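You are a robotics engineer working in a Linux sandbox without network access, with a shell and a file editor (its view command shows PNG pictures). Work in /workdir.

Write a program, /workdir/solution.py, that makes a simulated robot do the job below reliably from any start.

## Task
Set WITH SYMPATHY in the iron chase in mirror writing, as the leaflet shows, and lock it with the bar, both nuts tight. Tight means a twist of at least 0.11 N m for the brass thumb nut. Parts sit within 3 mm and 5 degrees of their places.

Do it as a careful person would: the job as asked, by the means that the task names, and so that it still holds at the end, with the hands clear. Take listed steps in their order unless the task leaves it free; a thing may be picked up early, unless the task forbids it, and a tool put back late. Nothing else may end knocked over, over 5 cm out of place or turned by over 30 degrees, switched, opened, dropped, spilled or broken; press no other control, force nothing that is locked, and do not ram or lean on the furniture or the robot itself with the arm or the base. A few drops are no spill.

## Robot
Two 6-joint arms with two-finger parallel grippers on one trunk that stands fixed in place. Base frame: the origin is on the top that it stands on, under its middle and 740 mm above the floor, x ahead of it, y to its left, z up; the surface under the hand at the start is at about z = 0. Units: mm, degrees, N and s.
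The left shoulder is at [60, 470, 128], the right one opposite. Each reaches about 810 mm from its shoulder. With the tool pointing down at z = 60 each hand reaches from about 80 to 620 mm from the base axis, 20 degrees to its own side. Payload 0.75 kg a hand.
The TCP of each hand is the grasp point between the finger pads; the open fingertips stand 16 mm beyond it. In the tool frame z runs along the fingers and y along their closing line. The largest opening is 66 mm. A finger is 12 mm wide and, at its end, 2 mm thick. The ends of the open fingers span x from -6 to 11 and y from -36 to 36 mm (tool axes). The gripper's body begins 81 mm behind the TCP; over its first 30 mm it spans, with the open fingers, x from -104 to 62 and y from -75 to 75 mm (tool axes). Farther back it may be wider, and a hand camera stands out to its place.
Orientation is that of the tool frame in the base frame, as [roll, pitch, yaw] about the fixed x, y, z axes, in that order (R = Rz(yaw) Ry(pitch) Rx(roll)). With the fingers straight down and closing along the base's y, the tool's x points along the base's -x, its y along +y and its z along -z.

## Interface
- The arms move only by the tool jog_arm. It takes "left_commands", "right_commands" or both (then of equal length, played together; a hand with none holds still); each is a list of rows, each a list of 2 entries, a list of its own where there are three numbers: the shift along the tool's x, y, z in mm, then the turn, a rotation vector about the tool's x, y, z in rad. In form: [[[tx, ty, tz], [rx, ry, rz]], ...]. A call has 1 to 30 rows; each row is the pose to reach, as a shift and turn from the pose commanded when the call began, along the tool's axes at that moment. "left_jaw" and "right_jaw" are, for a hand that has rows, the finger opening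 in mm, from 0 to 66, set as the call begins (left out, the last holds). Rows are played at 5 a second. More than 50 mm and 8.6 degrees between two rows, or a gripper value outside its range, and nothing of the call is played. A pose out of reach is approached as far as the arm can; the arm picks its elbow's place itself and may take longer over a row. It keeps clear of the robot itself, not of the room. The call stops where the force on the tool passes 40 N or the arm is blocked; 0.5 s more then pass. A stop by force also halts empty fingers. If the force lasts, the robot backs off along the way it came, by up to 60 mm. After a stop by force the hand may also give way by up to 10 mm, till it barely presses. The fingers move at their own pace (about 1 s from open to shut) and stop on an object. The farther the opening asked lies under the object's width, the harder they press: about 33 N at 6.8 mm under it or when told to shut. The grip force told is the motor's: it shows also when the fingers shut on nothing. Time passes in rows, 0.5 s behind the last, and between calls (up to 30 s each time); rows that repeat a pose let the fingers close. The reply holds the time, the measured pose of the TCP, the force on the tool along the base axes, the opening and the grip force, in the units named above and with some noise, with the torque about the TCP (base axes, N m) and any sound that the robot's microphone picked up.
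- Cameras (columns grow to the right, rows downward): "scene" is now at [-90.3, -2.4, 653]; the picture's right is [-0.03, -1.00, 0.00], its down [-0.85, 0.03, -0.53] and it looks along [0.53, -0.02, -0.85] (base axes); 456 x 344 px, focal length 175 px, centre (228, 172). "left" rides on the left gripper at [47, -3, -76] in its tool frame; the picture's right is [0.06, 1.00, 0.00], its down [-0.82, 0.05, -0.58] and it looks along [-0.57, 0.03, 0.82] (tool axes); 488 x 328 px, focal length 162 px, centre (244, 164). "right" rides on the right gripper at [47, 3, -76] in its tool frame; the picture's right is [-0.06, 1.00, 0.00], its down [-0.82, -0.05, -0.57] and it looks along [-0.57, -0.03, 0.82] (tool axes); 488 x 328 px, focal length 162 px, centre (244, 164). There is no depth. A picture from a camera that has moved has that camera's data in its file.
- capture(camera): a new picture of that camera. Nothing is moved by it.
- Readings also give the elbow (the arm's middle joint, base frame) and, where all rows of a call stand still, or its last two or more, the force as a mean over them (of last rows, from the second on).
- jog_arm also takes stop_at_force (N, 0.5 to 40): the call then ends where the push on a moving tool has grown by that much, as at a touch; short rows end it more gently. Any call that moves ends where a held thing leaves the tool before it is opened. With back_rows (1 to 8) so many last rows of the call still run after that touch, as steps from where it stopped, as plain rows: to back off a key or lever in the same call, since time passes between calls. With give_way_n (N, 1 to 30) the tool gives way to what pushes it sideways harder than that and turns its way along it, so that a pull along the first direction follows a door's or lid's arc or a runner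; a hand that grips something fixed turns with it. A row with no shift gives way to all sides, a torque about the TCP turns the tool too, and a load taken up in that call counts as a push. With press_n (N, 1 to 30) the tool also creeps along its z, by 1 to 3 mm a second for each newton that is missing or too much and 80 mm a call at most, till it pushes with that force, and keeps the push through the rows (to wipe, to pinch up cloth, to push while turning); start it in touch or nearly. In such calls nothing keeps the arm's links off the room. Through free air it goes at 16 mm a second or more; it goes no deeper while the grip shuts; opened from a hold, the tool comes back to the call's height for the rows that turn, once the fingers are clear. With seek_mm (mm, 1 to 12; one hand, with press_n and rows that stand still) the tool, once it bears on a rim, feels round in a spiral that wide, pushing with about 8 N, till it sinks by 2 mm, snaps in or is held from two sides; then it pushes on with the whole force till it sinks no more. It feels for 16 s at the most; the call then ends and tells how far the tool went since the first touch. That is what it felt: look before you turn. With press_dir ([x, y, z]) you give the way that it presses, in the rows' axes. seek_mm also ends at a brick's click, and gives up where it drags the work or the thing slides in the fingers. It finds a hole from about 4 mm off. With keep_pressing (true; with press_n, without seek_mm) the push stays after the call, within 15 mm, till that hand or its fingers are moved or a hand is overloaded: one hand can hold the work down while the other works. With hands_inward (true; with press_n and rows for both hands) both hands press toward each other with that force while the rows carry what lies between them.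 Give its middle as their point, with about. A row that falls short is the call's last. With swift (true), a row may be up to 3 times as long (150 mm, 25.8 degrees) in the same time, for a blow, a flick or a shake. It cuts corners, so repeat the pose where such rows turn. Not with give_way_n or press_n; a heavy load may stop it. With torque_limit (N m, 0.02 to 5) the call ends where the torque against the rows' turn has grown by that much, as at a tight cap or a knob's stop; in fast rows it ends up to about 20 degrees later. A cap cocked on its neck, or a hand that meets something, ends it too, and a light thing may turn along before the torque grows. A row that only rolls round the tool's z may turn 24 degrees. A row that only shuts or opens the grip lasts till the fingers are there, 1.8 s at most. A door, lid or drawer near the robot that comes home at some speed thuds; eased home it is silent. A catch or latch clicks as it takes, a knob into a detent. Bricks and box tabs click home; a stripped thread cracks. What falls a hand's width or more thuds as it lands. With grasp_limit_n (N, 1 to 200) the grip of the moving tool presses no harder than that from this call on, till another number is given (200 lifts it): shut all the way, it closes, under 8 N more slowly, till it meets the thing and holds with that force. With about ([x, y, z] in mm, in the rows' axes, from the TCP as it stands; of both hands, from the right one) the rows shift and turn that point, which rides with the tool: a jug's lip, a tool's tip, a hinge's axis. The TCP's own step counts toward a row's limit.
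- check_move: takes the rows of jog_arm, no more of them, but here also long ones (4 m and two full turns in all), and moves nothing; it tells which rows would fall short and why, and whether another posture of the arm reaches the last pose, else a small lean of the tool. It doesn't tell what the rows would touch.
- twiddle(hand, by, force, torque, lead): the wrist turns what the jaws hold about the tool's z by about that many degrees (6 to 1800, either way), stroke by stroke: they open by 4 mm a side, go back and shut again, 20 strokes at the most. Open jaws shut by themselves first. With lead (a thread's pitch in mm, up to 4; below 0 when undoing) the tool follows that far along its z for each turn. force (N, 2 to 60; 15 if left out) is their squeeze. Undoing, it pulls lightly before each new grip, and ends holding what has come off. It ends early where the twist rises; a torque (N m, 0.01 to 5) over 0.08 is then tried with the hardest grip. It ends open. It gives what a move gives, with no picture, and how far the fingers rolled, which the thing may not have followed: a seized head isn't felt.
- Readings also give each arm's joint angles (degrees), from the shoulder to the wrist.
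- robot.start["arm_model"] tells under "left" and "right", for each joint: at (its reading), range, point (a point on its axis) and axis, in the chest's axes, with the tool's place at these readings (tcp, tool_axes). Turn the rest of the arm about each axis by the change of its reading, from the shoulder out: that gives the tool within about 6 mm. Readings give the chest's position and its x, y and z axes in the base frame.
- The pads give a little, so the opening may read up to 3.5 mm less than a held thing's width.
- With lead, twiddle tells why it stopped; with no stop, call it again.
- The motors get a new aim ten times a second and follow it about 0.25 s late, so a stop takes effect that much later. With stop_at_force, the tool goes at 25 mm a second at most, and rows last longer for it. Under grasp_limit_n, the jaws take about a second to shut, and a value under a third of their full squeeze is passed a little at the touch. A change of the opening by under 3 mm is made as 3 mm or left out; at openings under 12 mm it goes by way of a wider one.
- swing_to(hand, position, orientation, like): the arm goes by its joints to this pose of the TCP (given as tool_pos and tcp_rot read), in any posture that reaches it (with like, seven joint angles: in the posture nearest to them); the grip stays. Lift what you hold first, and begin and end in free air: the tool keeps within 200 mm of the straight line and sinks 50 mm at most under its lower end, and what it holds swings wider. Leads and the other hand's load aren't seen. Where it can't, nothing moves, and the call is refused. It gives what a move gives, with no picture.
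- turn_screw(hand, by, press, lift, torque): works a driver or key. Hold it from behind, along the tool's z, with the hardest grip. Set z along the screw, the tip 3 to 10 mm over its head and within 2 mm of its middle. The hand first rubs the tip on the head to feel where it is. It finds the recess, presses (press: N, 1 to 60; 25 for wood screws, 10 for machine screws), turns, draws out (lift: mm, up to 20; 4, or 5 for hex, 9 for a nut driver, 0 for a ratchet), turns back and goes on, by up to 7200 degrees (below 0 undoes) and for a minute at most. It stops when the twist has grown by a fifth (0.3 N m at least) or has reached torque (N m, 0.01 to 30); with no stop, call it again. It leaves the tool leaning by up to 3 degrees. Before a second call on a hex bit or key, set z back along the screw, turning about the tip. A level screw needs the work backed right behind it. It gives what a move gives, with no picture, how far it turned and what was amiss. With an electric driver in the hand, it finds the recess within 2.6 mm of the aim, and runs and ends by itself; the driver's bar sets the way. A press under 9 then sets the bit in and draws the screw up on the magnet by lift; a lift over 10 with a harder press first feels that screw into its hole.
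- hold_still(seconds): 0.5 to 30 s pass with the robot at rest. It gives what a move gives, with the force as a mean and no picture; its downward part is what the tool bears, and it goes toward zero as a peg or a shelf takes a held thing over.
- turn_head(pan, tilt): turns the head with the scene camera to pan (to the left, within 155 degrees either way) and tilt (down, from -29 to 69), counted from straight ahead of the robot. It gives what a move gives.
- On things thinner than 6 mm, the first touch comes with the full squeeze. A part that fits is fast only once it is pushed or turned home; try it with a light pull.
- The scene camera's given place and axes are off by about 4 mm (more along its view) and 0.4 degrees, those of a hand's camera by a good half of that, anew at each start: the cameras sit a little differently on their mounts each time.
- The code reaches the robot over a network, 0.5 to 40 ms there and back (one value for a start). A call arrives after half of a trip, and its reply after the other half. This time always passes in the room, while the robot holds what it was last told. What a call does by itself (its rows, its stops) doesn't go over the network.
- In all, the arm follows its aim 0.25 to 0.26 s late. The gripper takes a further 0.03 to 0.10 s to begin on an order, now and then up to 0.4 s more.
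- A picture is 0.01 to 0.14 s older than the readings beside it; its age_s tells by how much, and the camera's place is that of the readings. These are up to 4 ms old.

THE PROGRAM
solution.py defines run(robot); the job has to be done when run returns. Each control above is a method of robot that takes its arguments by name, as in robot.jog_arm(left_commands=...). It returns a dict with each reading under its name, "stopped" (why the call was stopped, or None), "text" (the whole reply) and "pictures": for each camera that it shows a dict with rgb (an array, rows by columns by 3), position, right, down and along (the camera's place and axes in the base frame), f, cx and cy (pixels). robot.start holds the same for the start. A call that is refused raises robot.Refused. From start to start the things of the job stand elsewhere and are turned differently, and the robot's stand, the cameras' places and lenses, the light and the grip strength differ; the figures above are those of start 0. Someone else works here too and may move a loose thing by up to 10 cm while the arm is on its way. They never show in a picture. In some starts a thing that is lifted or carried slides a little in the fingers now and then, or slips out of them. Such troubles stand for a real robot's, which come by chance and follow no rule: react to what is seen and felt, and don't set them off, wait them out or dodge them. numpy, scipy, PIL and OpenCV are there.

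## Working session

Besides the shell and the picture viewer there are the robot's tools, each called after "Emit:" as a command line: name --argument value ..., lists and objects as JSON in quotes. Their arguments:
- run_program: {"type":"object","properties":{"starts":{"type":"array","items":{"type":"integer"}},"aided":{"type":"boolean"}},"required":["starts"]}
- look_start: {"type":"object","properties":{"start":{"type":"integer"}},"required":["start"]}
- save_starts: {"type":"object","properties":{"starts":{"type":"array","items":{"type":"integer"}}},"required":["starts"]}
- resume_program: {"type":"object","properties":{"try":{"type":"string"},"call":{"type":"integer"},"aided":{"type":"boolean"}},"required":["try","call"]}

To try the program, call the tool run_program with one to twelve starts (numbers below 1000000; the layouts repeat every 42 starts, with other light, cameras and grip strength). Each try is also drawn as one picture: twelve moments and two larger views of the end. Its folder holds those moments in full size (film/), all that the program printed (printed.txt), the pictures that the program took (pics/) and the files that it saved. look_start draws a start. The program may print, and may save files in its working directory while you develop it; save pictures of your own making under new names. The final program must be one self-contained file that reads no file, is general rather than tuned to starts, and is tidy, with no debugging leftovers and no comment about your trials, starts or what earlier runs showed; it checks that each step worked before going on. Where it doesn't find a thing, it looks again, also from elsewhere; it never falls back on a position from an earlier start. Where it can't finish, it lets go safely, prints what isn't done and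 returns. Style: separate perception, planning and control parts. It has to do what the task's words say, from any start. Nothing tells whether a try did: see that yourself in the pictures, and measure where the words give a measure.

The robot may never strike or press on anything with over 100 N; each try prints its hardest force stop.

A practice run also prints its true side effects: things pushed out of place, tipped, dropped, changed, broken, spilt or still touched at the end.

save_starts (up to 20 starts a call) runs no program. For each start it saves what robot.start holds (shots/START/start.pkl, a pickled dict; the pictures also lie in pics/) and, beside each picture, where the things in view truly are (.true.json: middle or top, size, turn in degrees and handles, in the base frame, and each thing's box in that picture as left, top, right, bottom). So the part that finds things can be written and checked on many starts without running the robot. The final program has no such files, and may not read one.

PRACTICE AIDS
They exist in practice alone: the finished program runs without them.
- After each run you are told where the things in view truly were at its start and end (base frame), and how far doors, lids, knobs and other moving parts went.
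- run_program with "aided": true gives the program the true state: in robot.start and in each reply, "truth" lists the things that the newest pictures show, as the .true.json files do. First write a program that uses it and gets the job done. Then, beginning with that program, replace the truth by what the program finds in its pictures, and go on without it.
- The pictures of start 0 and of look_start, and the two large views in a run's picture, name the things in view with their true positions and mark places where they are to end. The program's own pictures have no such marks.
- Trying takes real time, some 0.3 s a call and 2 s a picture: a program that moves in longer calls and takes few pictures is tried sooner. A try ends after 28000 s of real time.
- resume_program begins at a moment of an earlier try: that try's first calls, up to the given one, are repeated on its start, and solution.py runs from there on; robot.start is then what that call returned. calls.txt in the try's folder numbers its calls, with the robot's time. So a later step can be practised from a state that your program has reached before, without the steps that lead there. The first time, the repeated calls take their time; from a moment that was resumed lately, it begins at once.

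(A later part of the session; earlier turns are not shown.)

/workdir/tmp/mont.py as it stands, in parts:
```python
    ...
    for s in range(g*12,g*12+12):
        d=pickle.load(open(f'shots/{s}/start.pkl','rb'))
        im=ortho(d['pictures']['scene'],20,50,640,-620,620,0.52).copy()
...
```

```bash
cd /workdir; ls -R runs/005_start0 | head -70; cat runs/005_start0/calls.txt | cut -c1-200; head -c 900 runs/005_start0/printed.txt; echo; grep -E "^==|^clock|left_tool_pos|left_tcp_rot|left_wrist|dict_keys" runs/005_start0/printed.txt | cut -c1-220 | head -40
```

```text
runs/005_start0:
calls.txt
film
film.png
log.pkl
pics
printed.txt
solution.py

runs/005_start0/film:
00_0s.png
01_0s.png
02_0s.png
03_6s.png
04_6s.png
05_6s.png
06_6s.png
07_6s.png
08_6s.png
09_9s.png
10_9s.png
11_9s.png

runs/005_start0/pics:
000_left.json
000_left.png
000_right.json
000_right.png
000_scene.json
000_scene.png
003_left.json
003_left.png
005_left.json
005_left.png
007_left.json
007_left.png
009_left.json
009_left.png
011_left.json
011_left.png
013_left.json
013_left.png
016_left.json
016_left.png
018_left.json
018_left.png
020_left.json
020_left.png
1 0.8 s jog_arm
2 1.9 s swing_to
3 1.9 s capture
4 1.9 s capture
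5 3.2 s swing_to
6 3.2 s capture
7 3.3 s capture
8 3.4 s capture
9 4.4 s swing_to
10 4.4 s capture
11 5.7 s swing_to
12 5.7 s capture
13 6.6 s swing_to
14 6.7 s capture
15 7.9 s swing_to
16 7.9 s capture
17 7.9 s check_move
18 9.0 s hold_still
/workdir/runs/005_start0 ['.link', 'solution.py', 'printed.txt', 'pics']
['Refused', 'start']
[{'name': 'iron chase', 'centre': [297.0, 35.0, 26.0], 'size': [199.0, 131.0, 30.0], 'yaw': -90.0, 'tilt': 0, 'foot_top_z': [11.0, 41.0]}, {'name': 'butterfly block', 'centre': [219.0, -358.0, 23.0], 'size': [44.0, 30.0, 23.0], 'yaw': -98.0, 'tilt': 0, 'foot_top_z': [11.0, 34.0]}, {'name': 'letter w block', 'centre': [169.0, 309.0, 12.0], 'size': [29.0, 30.0, 23.0], 'yaw': 58.0, 'tilt': 0, 'foot_top_z': [0.0, 23.0]}, {'name': 'letter i block', 'centre': [366.0, -172.0, 23.0], 'size': [12.0, 30.0, 23.0], 'yaw': -158.0, 'tilt': 0, 'foot_top_z': [11.0, 34.0]}, {'name': 'letter t block', 'centre': [304.0, 192.0, 23.0], 'size': [19.0, 30.0, 23.0], 'yaw': 179.0, 'tilt': 0, 'foot_top_z': [11.0, 34.0]}, {'name': 'letter h block', 'centre': [236.0, -108.0, 23.0], 'size': [22.0, 30.0, 23.0], 'yaw': -139.0
== jog_arm {'left_commands': [[[0, 0, -10], [0, 0, 0]]]} wall 0.78 []
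clock: 0.8
left_tool_pos: [340.8, 87.9, 229.1]
left_tcp_rot: [179.3, -0.5, 179.8]
left_wrist_force: [-2.4, 3.2, -3.0]
dict_keys(['stopped', 'text', 'clock', 'left_tool_pos', 'left_tcp_rot', 'left_wrist_force', 'left_torque', 'left_opening', 'left_grasp_force', 'left_joint angles', 'left_elbow', 'right_tool_pos', 'right_tcp_rot', 'right_
== swing_to {'hand': 'left', 'position': [480, 130, 230], 'orientation': [180.0, 10.000000000000002, 180.0]} wall 1.01 []
clock: 1.9
left_tool_pos: [481.0, 132.5, 222.0]
left_tcp_rot: [179.4, 8.9, -179.8]
left_wrist_force: [-5.4, 5.1, -2.9]
== capture {'camera': 'left'} wall 0.41 ['left']
== capture {'camera': 'left'} wall 0.33 ['left']
== swing_to {'hand': 'left', 'position': [500, 130, 150], 'orientation': [180.0, 20.000000000000004, 180.0]} wall 1.76 []
clock: 3.2
left_tool_pos: [499.8, 130.5, 128.4]
left_tcp_rot: [178.6, 17.8, 179.6]
left_wrist_force: [6.1, -4.9, -0.4]
== capture {'camera': 'left'} wall 0.43 ['left']
== capture {'camera': 'left'} wall 0.34 ['left']
== capture {'camera': 'left'} wall 0.32 ['left']
== swing_to {'hand': 'left', 'position': [400, 35, 90], 'orientation': [180.0, 0.0, 180.0]} wall 0.91 []
clock: 4.4
left_tool_pos: [395.3, 35.3, 81.1]
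left_tcp_rot: [179.1, -0.7, 179.4]
left_wrist_force: [-4.6, 5.6, -1.5]
== capture {'camera': 'left'} wall 0.37 ['left']
== swing_to {'hand': 'left', 'position': [280, 35, 90], 'orientation': [180.0, 0.0, 180.0]} wall 1.65 []
clock: 5.7
left_tool_pos: [279.5, 36.4, 73.1]
left_tcp_rot: [178.1, -1.1, 179.8]
left_wrist_force: [3.5, -4.9, -0.1]
== capture {'camera': 'left'} wall 0.52 ['left']
== swing_to {'hand': 'left', 'position': [230, 35, 70], 'orientation': [180.0, 0.0, 180.0]} wall 1.13 []
clock: 6.6
left_tool_pos: [228.2, 37.3, 54.5]
left_tcp_rot: [178.0, -0.9, 179.7]
left_wrist_force: [2.7, -4.2, -0.2]
== capture {'camera': 'left'} wall 0.42 ['left']
== swing_to {'hand': 'left', 'position': [370, 185, 70], 'orientation': [180.0, 0.0, 180.0]} wall 1.56 []
```

View /workdir/runs/005_start0/film.png

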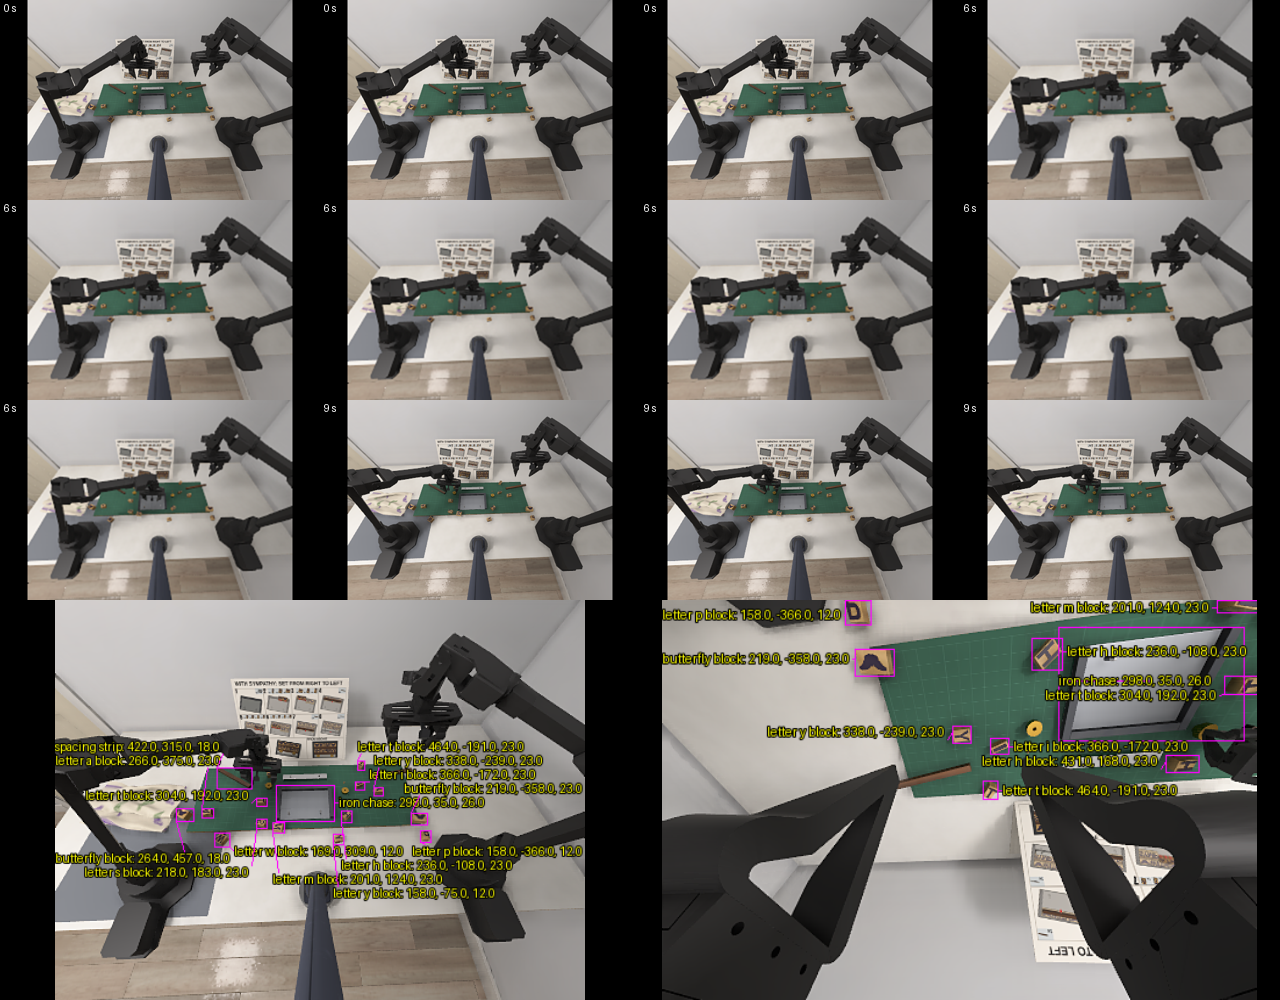

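```bash
cd /workdir; grep REFUSED runs/005_start0/printed.txt | cut -c1-400; cat > tmp/v.py <<'E'
import sys,cv2,numpy as np
# usage: v.py out scale cols files...
out,sc,cols=sys.argv[1],float(sys.argv[2]),int(sys.argv[3])
ims=[]
for f in sys.argv[4:]:
    im=cv2.imread(f)
    if 'scene' not in f and 'film' not in f: im=im[::-1,::-1]
    im=cv2.resize(im,None,fx=sc,fy=sc,interpolation=cv2.INTER_CUBIC)
    cv2.putText(im,f.split('/')[-1][:-4],(4,14),0,.5,(0,255,255),1)
    ims.append(im)
h=max(i.shape[0] for i in ims);w=max(i.shape[1] for i in ims)
ims=[cv2.copyMakeBorder(i,0,h-i.shape[0],0,w-i.shape[1],0) for i in ims]
while len(ims)%cols: ims.append(np.zeros_like(ims[0]))
cv2.imwrite(out,np.vstack([np.hstack(ims[i:i+cols]) for i in range(0,len(ims),cols)]))
E
P=runs/005_start0/pics; python3 tmp/v.py tmp/a.png 2 2 $P/003_left.png $P/007_left.png $P/013_left.png $P/016_left.png $P/018_left.png $P/020_left.png
```

```text
swing_to {'hand': 'left', 'position': [480, 10, 230], 'orientation': [180.0, 10.000000000000002, 180.0]} REFUSED it found no way there; nothing moved
swing_to {'hand': 'left', 'position': [500, 0, 150], 'orientation': [180.0, 20.000000000000004, 180.0]} REFUSED it found no way there; nothing moved
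swing_to {'hand': 'left', 'position': [500, -40, 100], 'orientation': [180.0, 29.999999999999993, 180.0]} REFUSED it found no way there; nothing moved
```

View /workdir/tmp/a.png

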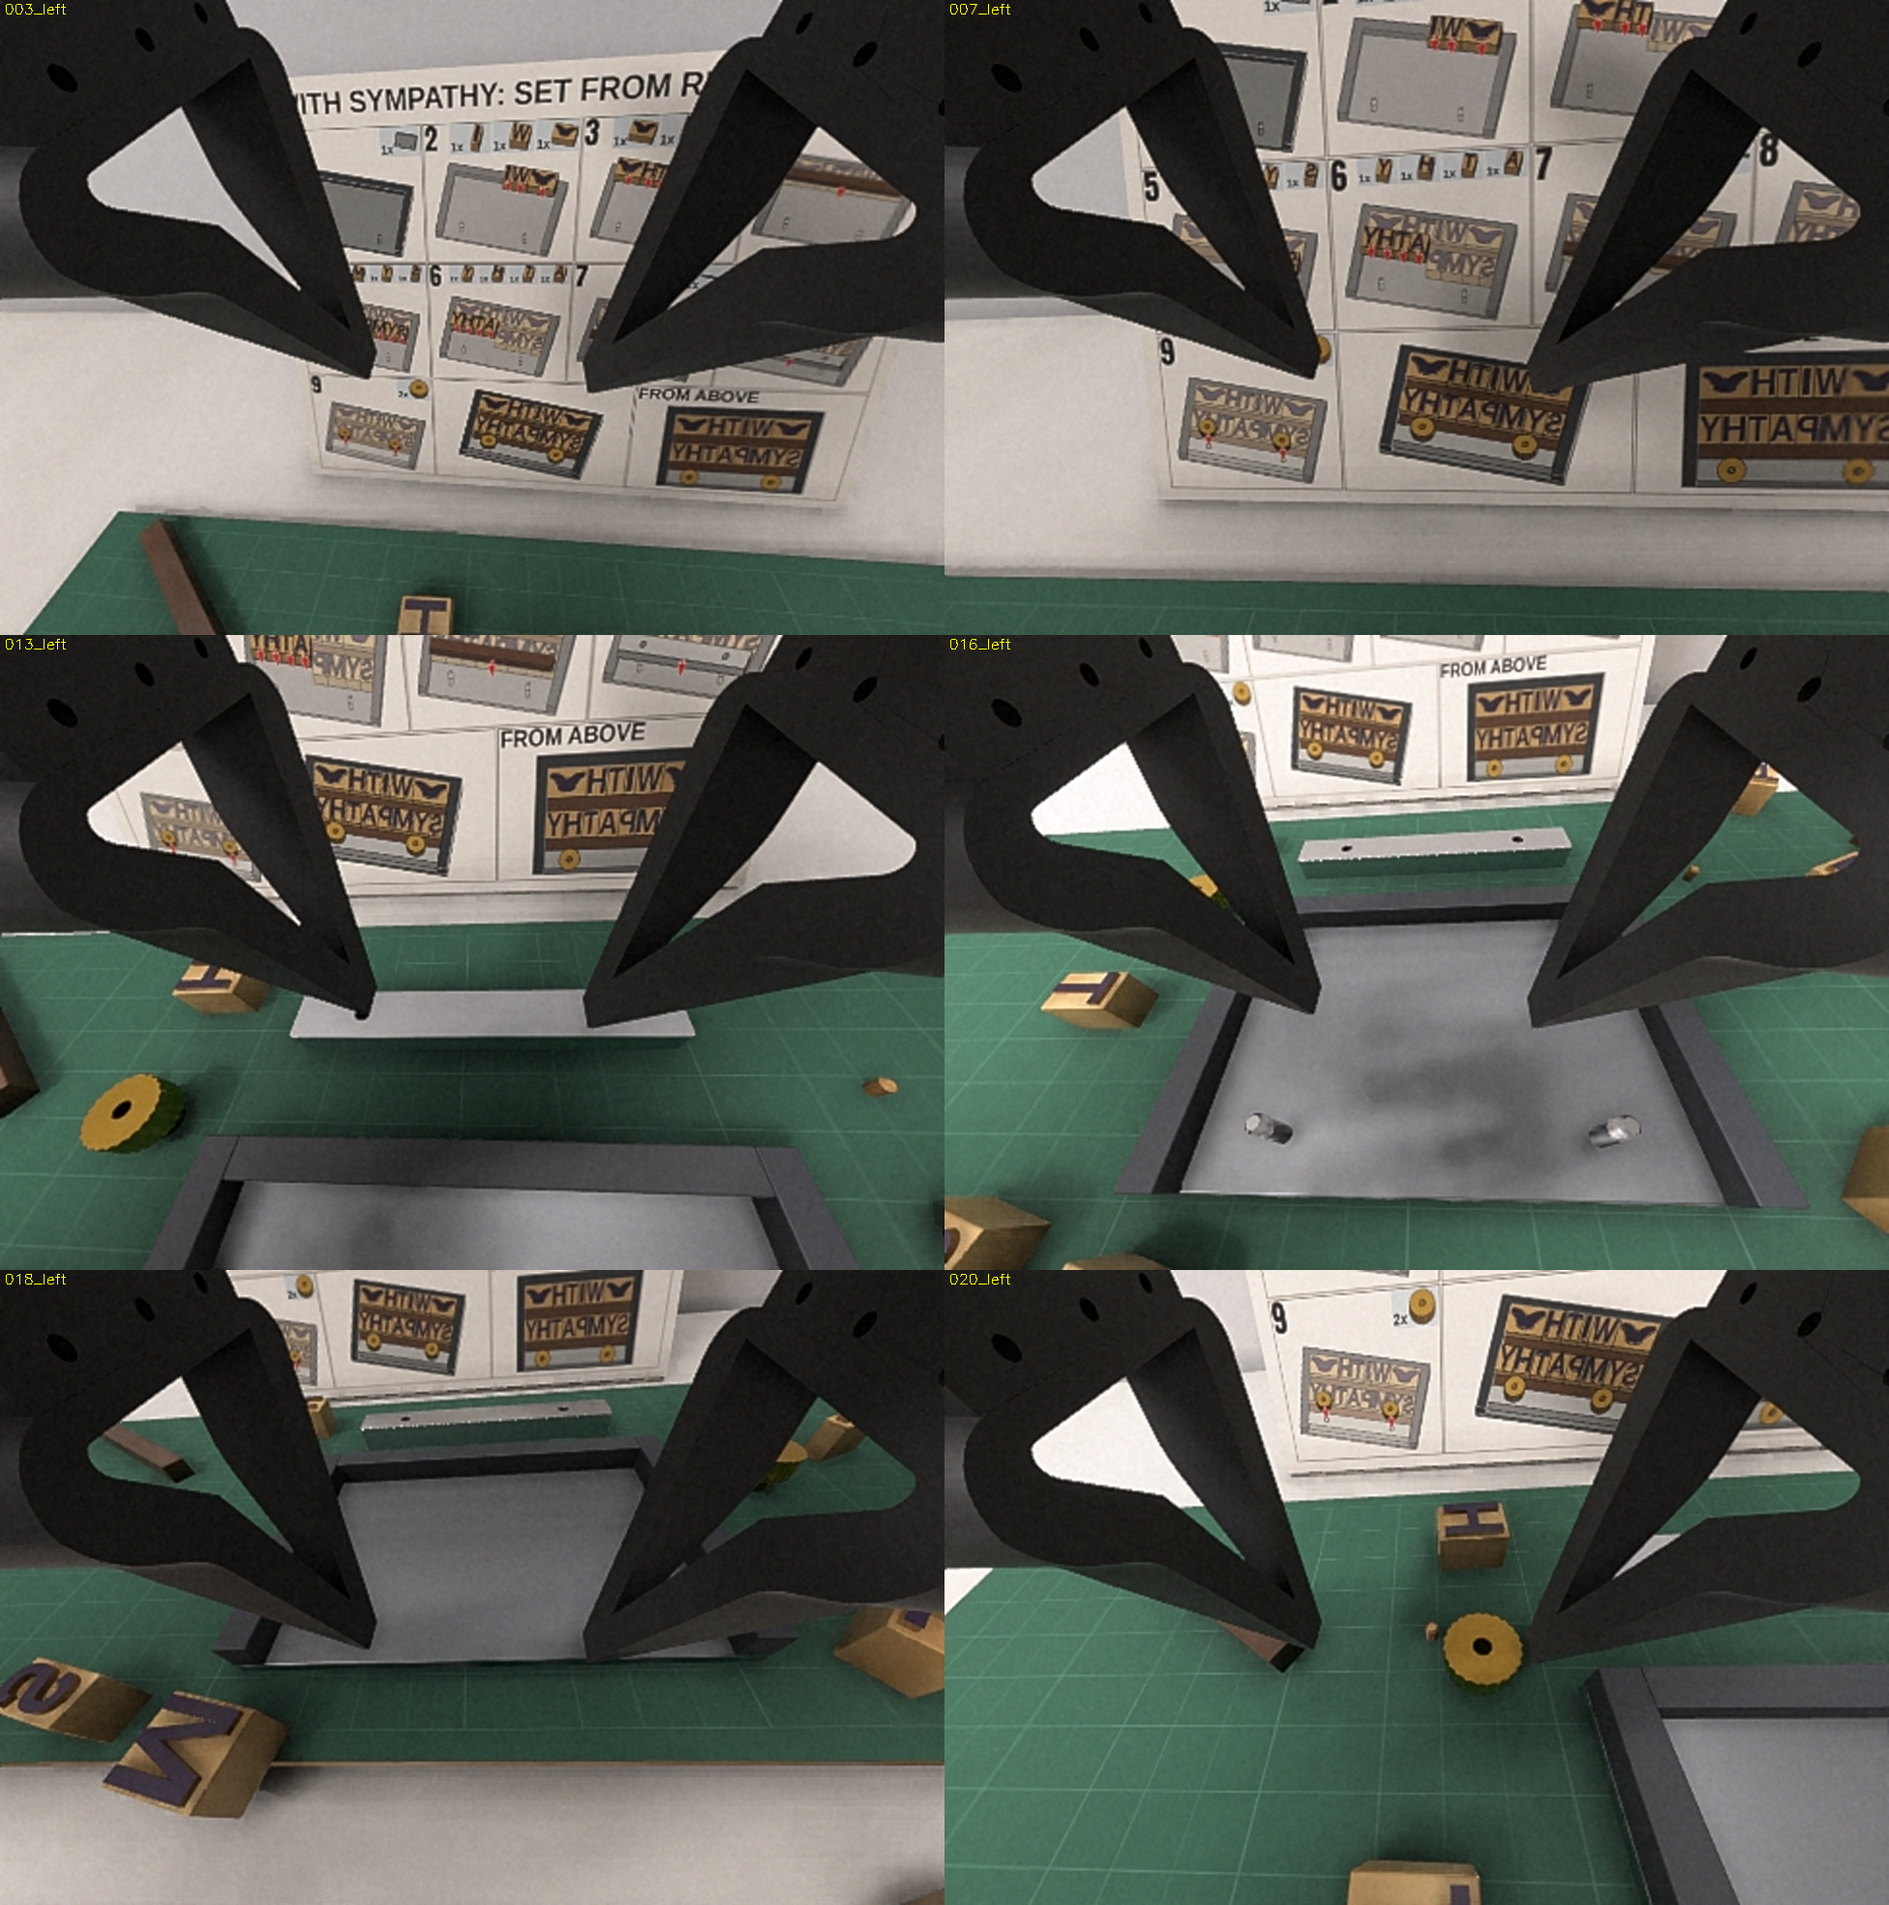

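```bash
cd /workdir; df -h . | tail -1
cat > tmp/o.py <<'E'
import pickle,cv2,numpy as np
log=pickle.load(open('runs/005_start0/log.pkl','rb'))
ps=[r['pictures']['left'] for n,k,r in log if n=='capture']
def ortho(p,z,x0,x1,y0,y1,s):
    xs=np.arange(x1,x0,-1/s); ys=np.arange(y1,y0,-1/s)
    X,Y=np.meshgrid(xs,ys,indexing='ij')
    P=np.stack([X,Y,np.full_like(X,z)],-1)-p['position']
    d=P@p['along']
    u=p['cx']+p['f']*(P@p['right'])/d-.5; v=p['cy']+p['f']*(P@p['down'])/d-.5
    return cv2.remap(p['rgb'],u.astype('f4'),v.astype('f4'),cv2.INTER_CUBIC)
a=ortho(ps[-1],11,270,520,60,460,2.5)
s=pickle.load(open('shots/0/start.pkl','rb'))
b=ortho(s['pictures']['left'],11,240,490,60,460,2.5)
cv2.imwrite('tmp/a.png',np.clip(np.vstack([a,b])[:,:,::-1]*1.7,0,255))
print([r.keys() for n,k,r in log if n=='capture'][0])
print([r for n,k,r in log if n=='check_move'][0].keys())
E
python3 tmp/o.py
```

```text
/dev/vda        252G  1.5G   80G   2% /
dict_keys(['stopped', 'text', 'taken', 'truth', 'pictures'])
dict_keys(['stopped', 'text', 'left hand would fall short', 'truth', 'pictures'])[ WARN:0@0.147] global loadsave.cpp:1063 imwrite_ Unsupported depth image for selected encoder is fallbacked to CV_8U.
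```

View /workdir/tmp/a.png

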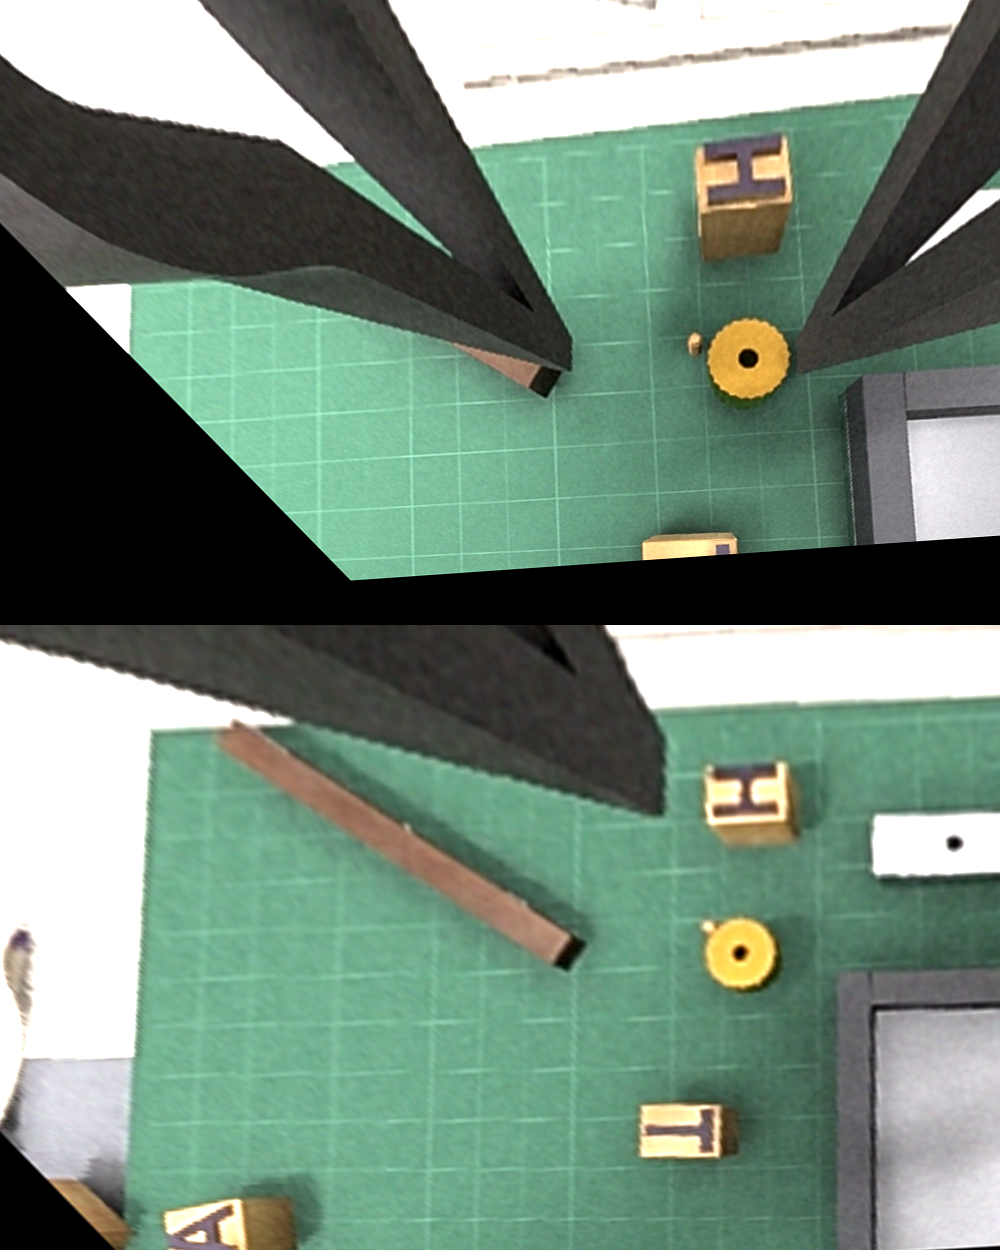

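```bash
mkdir -p /workdir/dev; cd /workdir; cat > dev/base.py <<'E'
import numpy as np, pickle, time, cv2, os
from scipy.spatial.transform import Rotation as Rot
D=np.pi/180
def rx(a): c,s=np.cos(a),np.sin(a); return np.array([[1,0,0],[0,c,-s],[0,s,c]])
def ry(a): c,s=np.cos(a),np.sin(a); return np.array([[c,0,s],[0,1,0],[-s,0,c]])
def rz(a): c,s=np.cos(a),np.sin(a); return np.array([[c,-s,0],[s,c,0],[0,0,1]])
def pose(R=None,p=(0,0,0)):
    T=np.eye(4)
    if R is not None: T[:3,:3]=R
    T[:3,3]=p; return T
def inv(T): return pose(T[:3,:3].T,-T[:3,:3].T@T[:3,3])
def rotvec(R): return Rot.from_matrix(R).as_rotvec()
def expm(v): return Rot.from_rotvec(v).as_matrix()
def down(yaw=0,tilt=0,side=0): return rz(yaw*D)@ry(np.pi-tilt*D)@rx(side*D)
def read_pose(r,h): return pose(Rot.from_euler('xyz',r[h+'_tcp_rot'],degrees=True).as_matrix(),r[h+'_tool_pos'])
def cam_pose(p):
    R=np.array([p['right'],p['down'],p['along']],float).T
    u,_,v=np.linalg.svd(R); return pose(u@v,p['position'])
class Kin:
    def __init__(s,start,h):
        m=start['arm_model'][h]; P=np.array(m['point'])+start['chest position']
        s.sh=P[1]; s.l1=np.linalg.norm(P[3]-P[1]); s.l2=np.linalg.norm(P[5]-P[3]); s.l3=np.linalg.norm(np.array(m['tcp'])+start['chest position']-P[5])
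        s.lo=np.array([-175,-104+11.31,2-11.31,-175,-105,-175])*D; s.hi=np.array([175,70+11.31,178-11.31,175,126,175])*D
    def frames(s,q):
        R1=rz(q[0]); R2=R1@ry(q[1]); R3=R2@ry(q[2]); R4=R3@rz(q[3]); R5=R4@ry(q[4]); R6=R5@rz(q[5])
        e=s.sh+s.l1*R2[:,2]; w=e+s.l2*R3[:,2]
        return pose(R6,w+s.l3*R6[:,2]),np.array([R1[:,2],R1[:,1],R1[:,1],R3[:,2],R4[:,1],R5[:,2]]),np.array([s.sh,s.sh,e,w,w,w])
    def fk(s,q): return s.frames(q)[0]
    def jac(s,q):
        T,a,p=s.frames(q); return np.vstack([np.cross(a,T[:3,3]-p).T,a.T])
    def ik(s,T):
        w=T[:3,3]-s.l3*T[:3,2]-s.sh; r=np.hypot(w[0],w[1]); d=np.linalg.norm(w)
        c=(d*d-s.l1**2-s.l2**2)/(2*s.l1*s.l2)
        if abs(c)>1: return None
        q3=np.arccos(c); q1=np.arctan2(w[1],w[0]); q2=np.arctan2(r,w[2])-np.arctan2(s.l2*np.sin(q3),s.l1+s.l2*c)
        M=(rz(q1)@ry(q2+q3)).T@T[:3,:3]
        return np.array([q1,q2,q3,np.arctan2(M[1,2],M[0,2]),np.arccos(np.clip(M[2,2],-1,1)),np.arctan2(M[2,1],-M[2,0])])
class Logged:
    """wraps robot; appends every call to log.pkl (pictures by file index)"""
    def __init__(s,robot):
        s._r=robot; s.start=robot.start; s.Refused=robot.Refused; s._f=open('log.pkl','wb'); s._n=0; s._dump('start',{},robot.start)
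    def _dump(s,n,k,r):
        if isinstance(r,dict):
            r={a:b for a,b in r.items()}
            if 'pictures' in r: r['pictures']={c:{a:(cv2.imencode('.png',b)[1] if a=='rgb' else b) for a,b in p.items()} for c,p in r['pictures'].items()}
        pickle.dump((n,k,r),s._f); s._f.flush()
    def note(s,name,**k): s._dump('note:'+name,k,None)
    def __getattr__(s,name):
        def f(**k):
            try: r=getattr(s._r,name)(**k)
            except s.Refused as e:
                s._dump('refused:'+name,k,str(e)); raise
            s._dump(name,k,r); return r
        return f
def load(path,pics=True):
    out=[]
    with open(path+'/log.pkl','rb') as f:
        while True:
            try: n,k,r=pickle.load(f)
            except (EOFError,pickle.UnpicklingError): break
            if pics and isinstance(r,dict):
                for p in r.get('pictures',{}).values(): p['rgb']=cv2.imdecode(p['rgb'],1)
            out.append((n,k,r))
    return out
class Arm0:
    def __init__(s,robot,h):
        s.r=robot; s.h=h; s.k=Kin(robot.start,h); s.cmd=None
    def swing(s,T):
        r=s.r.swing_to(hand=s.h,position=[float(v) for v in T[:3,3]],orientation=[float(v) for v in Rot.from_matrix(T[:3,:3]).as_euler('xyz',degrees=True)])
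        s.cmd=T; s.r.note('cmd',h=s.h,T=T); return r
    def rows(s,Ts,**k):
        r=None
        for i in range(0,len(Ts),30):
            rows=[]
            for T in Ts[i:i+30]:
                d=inv(s.cmd)@T; rows.append([d[:3,3].tolist(),rotvec(d[:3,:3]).tolist()])
            r=s.r.jog_arm(**{s.h+'_commands':rows},**k); s.cmd=Ts[i:i+30][-1]; s.r.note('cmd',h=s.h,T=s.cmd)
        return r
    def go(s,T,step=45,turn=8,**k):
        a,b=s.k.ik(s.cmd),s.k.ik(T); n=1
        while True:
            Ts=[s.k.fk(a+(b-a)*i/n) for i in range(n+1)]
            ds=[inv(x)@y for x,y in zip(Ts,Ts[1:])]
            if max(np.linalg.norm(d[:3,3]) for d in ds)<step and max(np.linalg.norm(rotvec(d[:3,:3])) for d in ds)<turn*D: break
            n+=1
        return s.rows(Ts[1:],**k)
    def jaw(s,w,n=5,**k): return s.rows([s.cmd]*n,**{s.h+'_jaw':w},**k)
E
cat > solution.py <<'E'
import sys; sys.path.insert(0,'/workdir/dev')
from base import *
def run(robot):
    t0=time.time()
    robot=Logged(robot); rng=np.random.default_rng(1)
    A={h:Arm0(robot,h) for h in ('left','right')}
    park={'left':pose(down(0),(300,430,220)),'right':pose(down(0),(300,-430,220))}
    for h in A: A[h].swing(park[h])
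    robot.capture(camera='scene')
    for h,sg in (('left',1),('right',-1)):
        a=A[h]; n=0
        while n<22:
            T=pose(down(rng.uniform(-130,130)-sg*50,rng.choice([0,0,rng.uniform(-25,25)]),rng.choice([0,0,rng.uniform(-15,15)])),(rng.uniform(230,430),35+sg*rng.uniform(-80,330),rng.uniform(90,150)))
            q=a.k.ik(T)
            if q is None or q[2]<25*D or abs(q[5])>165*D or q[4]>120*D: continue
            n+=1
            a.go(T,step=110,turn=22,swift=True); robot.capture(camera=h)
            if n%4==0:
                robot.hold_still(seconds=0.5); robot.capture(camera=h)
            if n==10:
                d=np.array([1,0,0.]);
                for d in np.eye(3):
                    for s in [2,2,2,2,2,2,-2,-2,-2,-2,-2,-2]:
                        T=pose(T[:3,:3],T[:3,3]+d*s); a.go(T); robot.capture(camera=h)
        for w in (50,35,20,0,66):
            a.jaw(w); robot.capture(camera=h)
        a.go(park[h],step=110,turn=22,swift=True)
    # look at the left gripper with the right camera
    A['right'].go(pose(down(90,35),(330,-130,170)),step=110,turn=22,swift=True)
    for yaw in (0,-90,-180):
        A['left'].go(pose(down(yaw),(330,130,110)),step=110,turn=22,swift=True); robot.capture(camera='right'); robot.capture(camera='scene')
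    print('wall',time.time()-t0,time.strftime('%X'))
E
```

```text
(no output)
```

Emit:
run_program --starts '[0,1]' --aided true

```text
start 0: the program ran to its end; ended at 167 s after 287 calls; force stops 0; side effects: none; picture: runs/006_start0/film.png
truly, at the start (base frame, mm): iron chase middle [297.0, 35.0, 26.0], turned -90.0 degrees; butterfly block middle [219.0, -358.0, 23.0], turned -98.0 degrees; letter w block middle [169.0, 309.0, 12.0], turned 58.0 degrees; letter i block middle [366.0, -172.0, 23.0], turned -158.0 degrees; letter t block middle [304.0, 192.0, 23.0], turned 179.0 degrees; letter h block middle [236.0, -108.0, 23.0], turned -139.0 degrees; butterfly block middle [264.0, 457.0, 18.0], turned -118.0 degrees; letter s block middle [218.0, 183.0, 23.0], turned 167.0 degrees; letter y block middle [338.0, -239.0, 23.0], turned 2.0 degrees; letter m block middle [201.0, 124.0, 23.0], turned 168.0 degrees; letter p block middle [158.0, -366.0, 12.0], turned -95.0 degrees; letter a block middle [266.0, 375.0, 23.0], turned 10.0 degrees; letter t block middle [464.0, -191.0, 23.0], turned 59.0 degrees; letter h block middle [431.0, 168.0, 23.0], turned -179.0 degrees; letter y block middle [158.0, -75.0, 12.0], turned -166.0 degrees; spacing strip middle [422.0, 315.0, 18.0], turned -123.0 degrees
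truly, at the end (base frame, mm): iron chase middle [297.0, 35.0, 26.0], turned -90.0 degrees; butterfly block middle [219.0, -358.0, 23.0], turned -98.0 degrees; letter w block middle [169.0, 309.0, 12.0], turned 58.0 degrees; letter i block middle [366.0, -172.0, 23.0], turned -158.0 degrees; letter t block middle [304.0, 192.0, 23.0], turned 179.0 degrees; letter h block middle [236.0, -108.0, 23.0], turned -139.0 degrees; butterfly block middle [264.0, 457.0, 18.0], turned -118.0 degrees; letter s block middle [218.0, 183.0, 23.0], turned 167.0 degrees; letter y block middle [338.0, -239.0, 23.0], turned 2.0 degrees; letter m block middle [201.0, 124.0, 23.0], turned 168.0 degrees; letter p block middle [158.0, -366.0, 12.0], turned -95.0 degrees; letter a block middle [266.0, 375.0, 23.0], turned 10.0 degrees; letter t block middle [464.0, -191.0, 23.0], turned 59.0 degrees; letter h block middle [431.0, 168.0, 23.0], turned -179.0 degrees; letter y block middle [158.0, -75.0, 12.0], turned -166.0 degrees; spacing strip middle [422.0, 315.0, 18.0], turned -123.0 degrees
wall 136.16437768936157 11:27:36

start 1: the program ran to its end; ended at 160 s after 287 calls; force stops 0; side effects: none; picture: runs/006_start1/film.png
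truly, at the start (base frame, mm): iron chase middle [298.0, 35.0, 26.0], turned -90.0 degrees; butterfly block middle [155.0, -265.0, 12.0], turned -42.0 degrees; letter w block middle [158.0, 322.0, 12.0], turned -112.0 degrees; letter i block middle [281.0, -116.0, 23.0], turned 146.0 degrees; letter t block middle [436.0, 175.0, 23.0], turned 101.0 degrees; letter h block middle [171.0, -319.0, 11.0], turned -2.0 degrees; butterfly block middle [293.0, 360.0, 23.0], turned 80.0 degrees; letter s block middle [289.0, 253.0, 23.0], turned 91.0 degrees; letter y block middle [296.0, -229.0, 23.0], turned -162.0 degrees; letter m block middle [342.0, 307.0, 23.0], turned -170.0 degrees; letter p block middle [151.0, 23.0, 12.0], turned -172.0 degrees; letter a block middle [238.0, 454.0, 12.0], turned -22.0 degrees; letter t block middle [447.0, -250.0, 23.0], turned 76.0 degrees; letter h block middle [226.0, 245.0, 23.0], turned 53.0 degrees; letter y block middle [181.0, -147.0, 12.0], turned 69.0 degrees; spacing strip middle [462.0, 312.0, 18.0], turned -146.0 degrees
truly, at the end (base frame, mm): iron chase middle [298.0, 35.0, 26.0], turned -90.0 degrees; butterfly block middle [155.0, -265.0, 12.0], turned -42.0 degrees; letter w block middle [158.0, 322.0, 12.0], turned -112.0 degrees; letter i block middle [281.0, -116.0, 23.0], turned 146.0 degrees; letter t block middle [436.0, 175.0, 23.0], turned 101.0 degrees; letter h block middle [171.0, -319.0, 11.0], turned -2.0 degrees; butterfly block middle [293.0, 360.0, 23.0], turned 80.0 degrees; letter s block middle [289.0, 253.0, 23.0], turned 91.0 degrees; letter y block middle [296.0, -229.0, 23.0], turned -162.0 degrees; letter m block middle [342.0, 307.0, 23.0], turned -170.0 degrees; letter p block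 middle [151.0, 23.0, 12.0], turned -172.0 degrees; letter a block middle [238.0, 454.0, 12.0], turned -22.0 degrees; letter h block middle [226.0, 245.0, 23.0], turned 53.0 degrees; letter y block middle [181.0, -147.0, 12.0], turned 69.0 degrees; spacing strip middle [462.0, 312.0, 18.0], turned -146.0 degrees; spacing strip middle [299.0, -351.0, 18.0], turned 79.0 degrees
wall 132.85662531852722 11:27:32
```

```bash
cd /workdir; P=runs/006_start0/pics; python3 tmp/v.py tmp/a.png 1.3 3 $(ls $P/*right.png | tail -3) $(ls $P/*left.png | tail -5 | sed -n '2p;3p;4p'); python3 - <<'E'
import sys; sys.path.insert(0,'dev')
from base import *
L=load('runs/006_start0',False)
seen={}
for n,k,r in L:
    if isinstance(r,dict):
        for t in r.get('truth',[]):
            key=(t['name'],tuple(np.round(np.array(t['centre'])/10)))
            if 'block' not in t['name']: seen[key]=t
for t in seen.values(): print(t)
print([len(r['truth']) for n,k,r in L if isinstance(r,dict) and 'truth' in r][:40])
E
```

```text
{'name': 'iron chase', 'centre': [297.0, 35.0, 26.0], 'size': [199.0, 131.0, 30.0], 'yaw': -90.0, 'tilt': 0, 'foot_top_z': [11.0, 41.0]}
{'name': 'spacing strip', 'centre': [422.0, 315.0, 18.0], 'size': [171.0, 14.0, 13.0], 'yaw': -123.0, 'tilt': 0, 'foot_top_z': [11.0, 24.0]}
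[16, 16, 16, 16, 16, 16, 16, 16, 16, 16, 16, 16, 16, 16, 16, 16, 16, 16, 16, 16, 16, 16, 16, 16, 16, 16, 16, 16, 16, 16, 16, 16, 16, 16, 16, 16, 16, 16, 16, 16]
```

View /workdir/tmp/a.png

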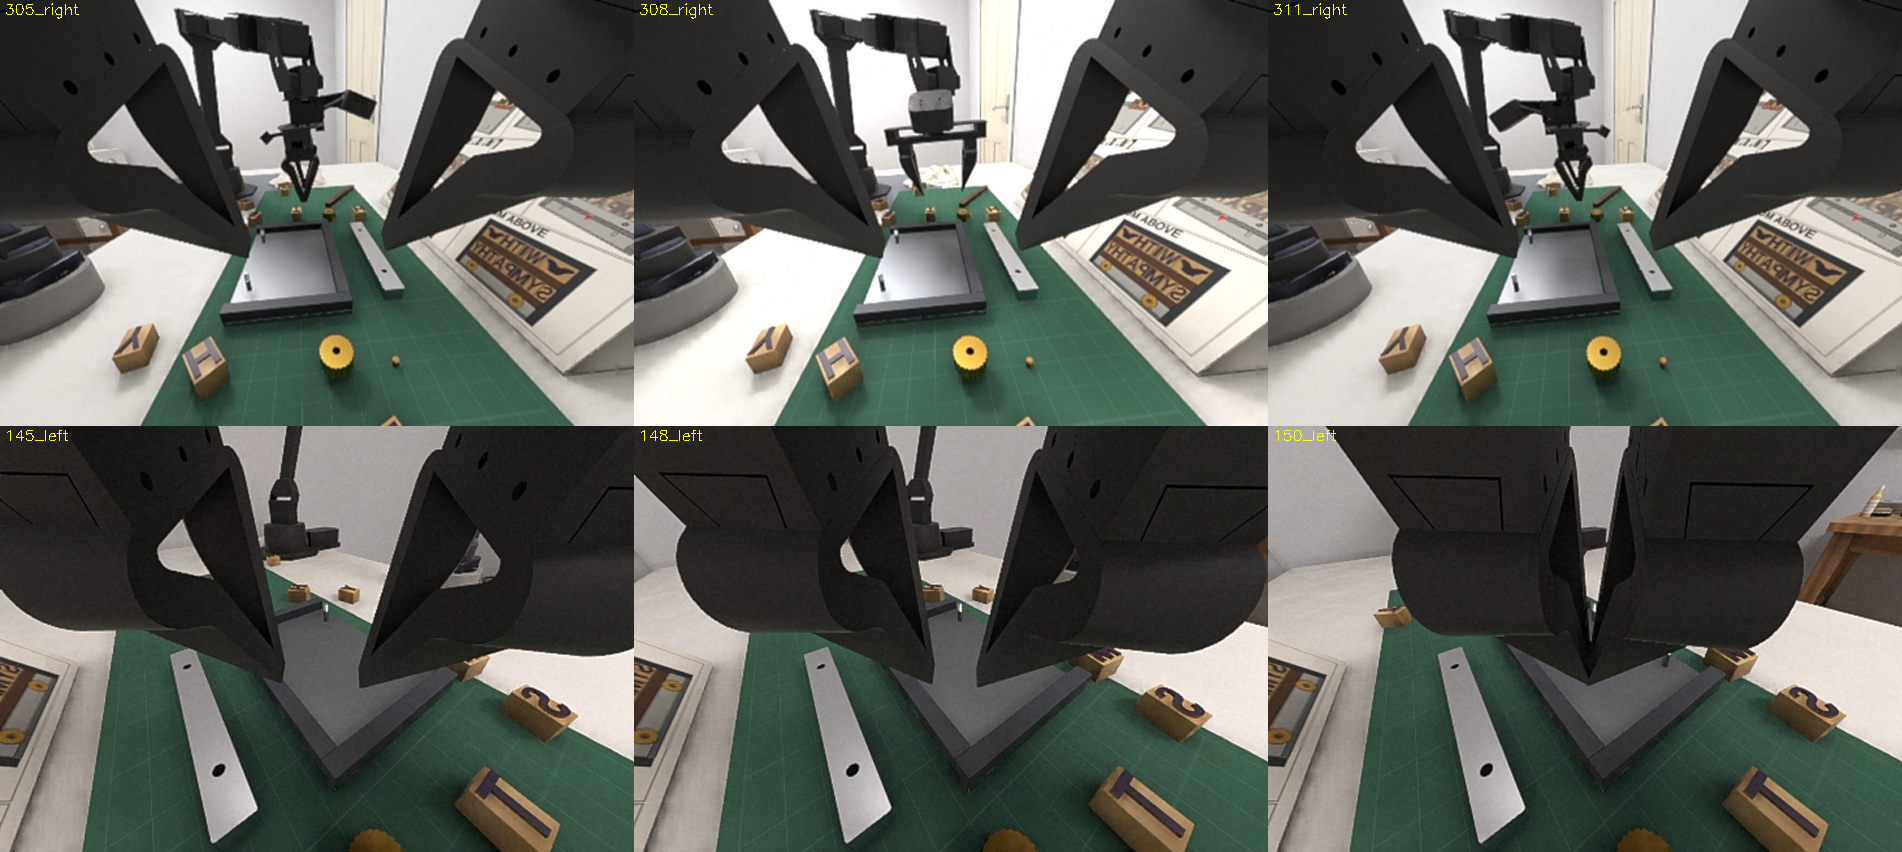

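```bash
cd /workdir; cat > tmp/r.py <<'E'
import sys; sys.path.insert(0,'dev')
from base import *
def ridge(rgb):
    f=rgb.astype('f4'); b=cv2.GaussianBlur(f,(0,0),1.0)+4
    green=((b[...,1]>1.22*b[...,0])&(b[...,1]>1.0*b[...,2])&(b[...,1]>25)).astype('u1')
    m=cv2.erode(green,np.ones((5,5),'u1'))
    g=np.log(cv2.GaussianBlur(f@np.float32([.3,.5,.2]),(0,0),1.0)+4)
    xx=cv2.Sobel(g,-1,2,0,ksize=3)/4; yy=cv2.Sobel(g,-1,0,2,ksize=3)/4; xy=cv2.Sobel(g,-1,1,1,ksize=3)/4
    lam=(xx+yy)/2-np.sqrt(((xx-yy)/2)**2+xy**2)
    return -lam*m
ims=[]
st=[]
for s in range(60):
    d=pickle.load(open(f'shots/{s}/start.pkl','rb'))
    for h in ('left','right'):
        p=d['pictures'][h]; r=ridge(p['rgb']); v=r[r!=0]
        if len(v)>3000: st.append((np.percentile(v,97)/np.percentile(np.abs(v),50),s,h,p['f'],np.percentile(v,97)))
st.sort()
print(st[:3],st[-3:]); print(min(x[3] for x in st),max(x[3] for x in st))
for _,s,h,_,_ in [st[0],st[1],st[-1]]:
    p=pickle.load(open(f'shots/{s}/start.pkl','rb'))['pictures'][h]
    r=ridge(p['rgb']); ims.append(np.hstack([p['rgb'][:200],np.repeat(np.clip(r*6000,0,255).astype('u1')[:200,:,None],3,2)]))
L=load('runs/006_start0'); ps=[r['pictures']['right'] for n,k,r in L if n=='capture' and k['camera']=='right']
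for p in ps[2:4]:
    r=ridge(p['rgb']); ims.append(np.hstack([p['rgb'][:200],np.repeat(np.clip(r*6000,0,255).astype('u1')[:200,:,None],3,2)]))
cv2.imwrite('tmp/a.png',cv2.resize(np.vstack(ims)[:,:,::-1],None,fx=1.3,fy=1.3))
E
python3 tmp/r.py
```

```text
[(np.float32(3.5063903), 3, 'right', 161.9, np.float32(0.03293077)), (np.float32(3.595676), 52, 'right', 161.9, np.float32(0.032056224)), (np.float32(3.6202712), 12, 'right', 161.9, np.float32(0.020835208))] [(np.float32(12.274726), 11, 'right', 161.9, np.float32(0.041204788)), (np.float32(12.744), 38, 'right', 161.9, np.float32(0.045964677)), (np.float32(14.024375), 9, 'left', 161.9, np.float32(0.034687843))]
161.9 161.9
```

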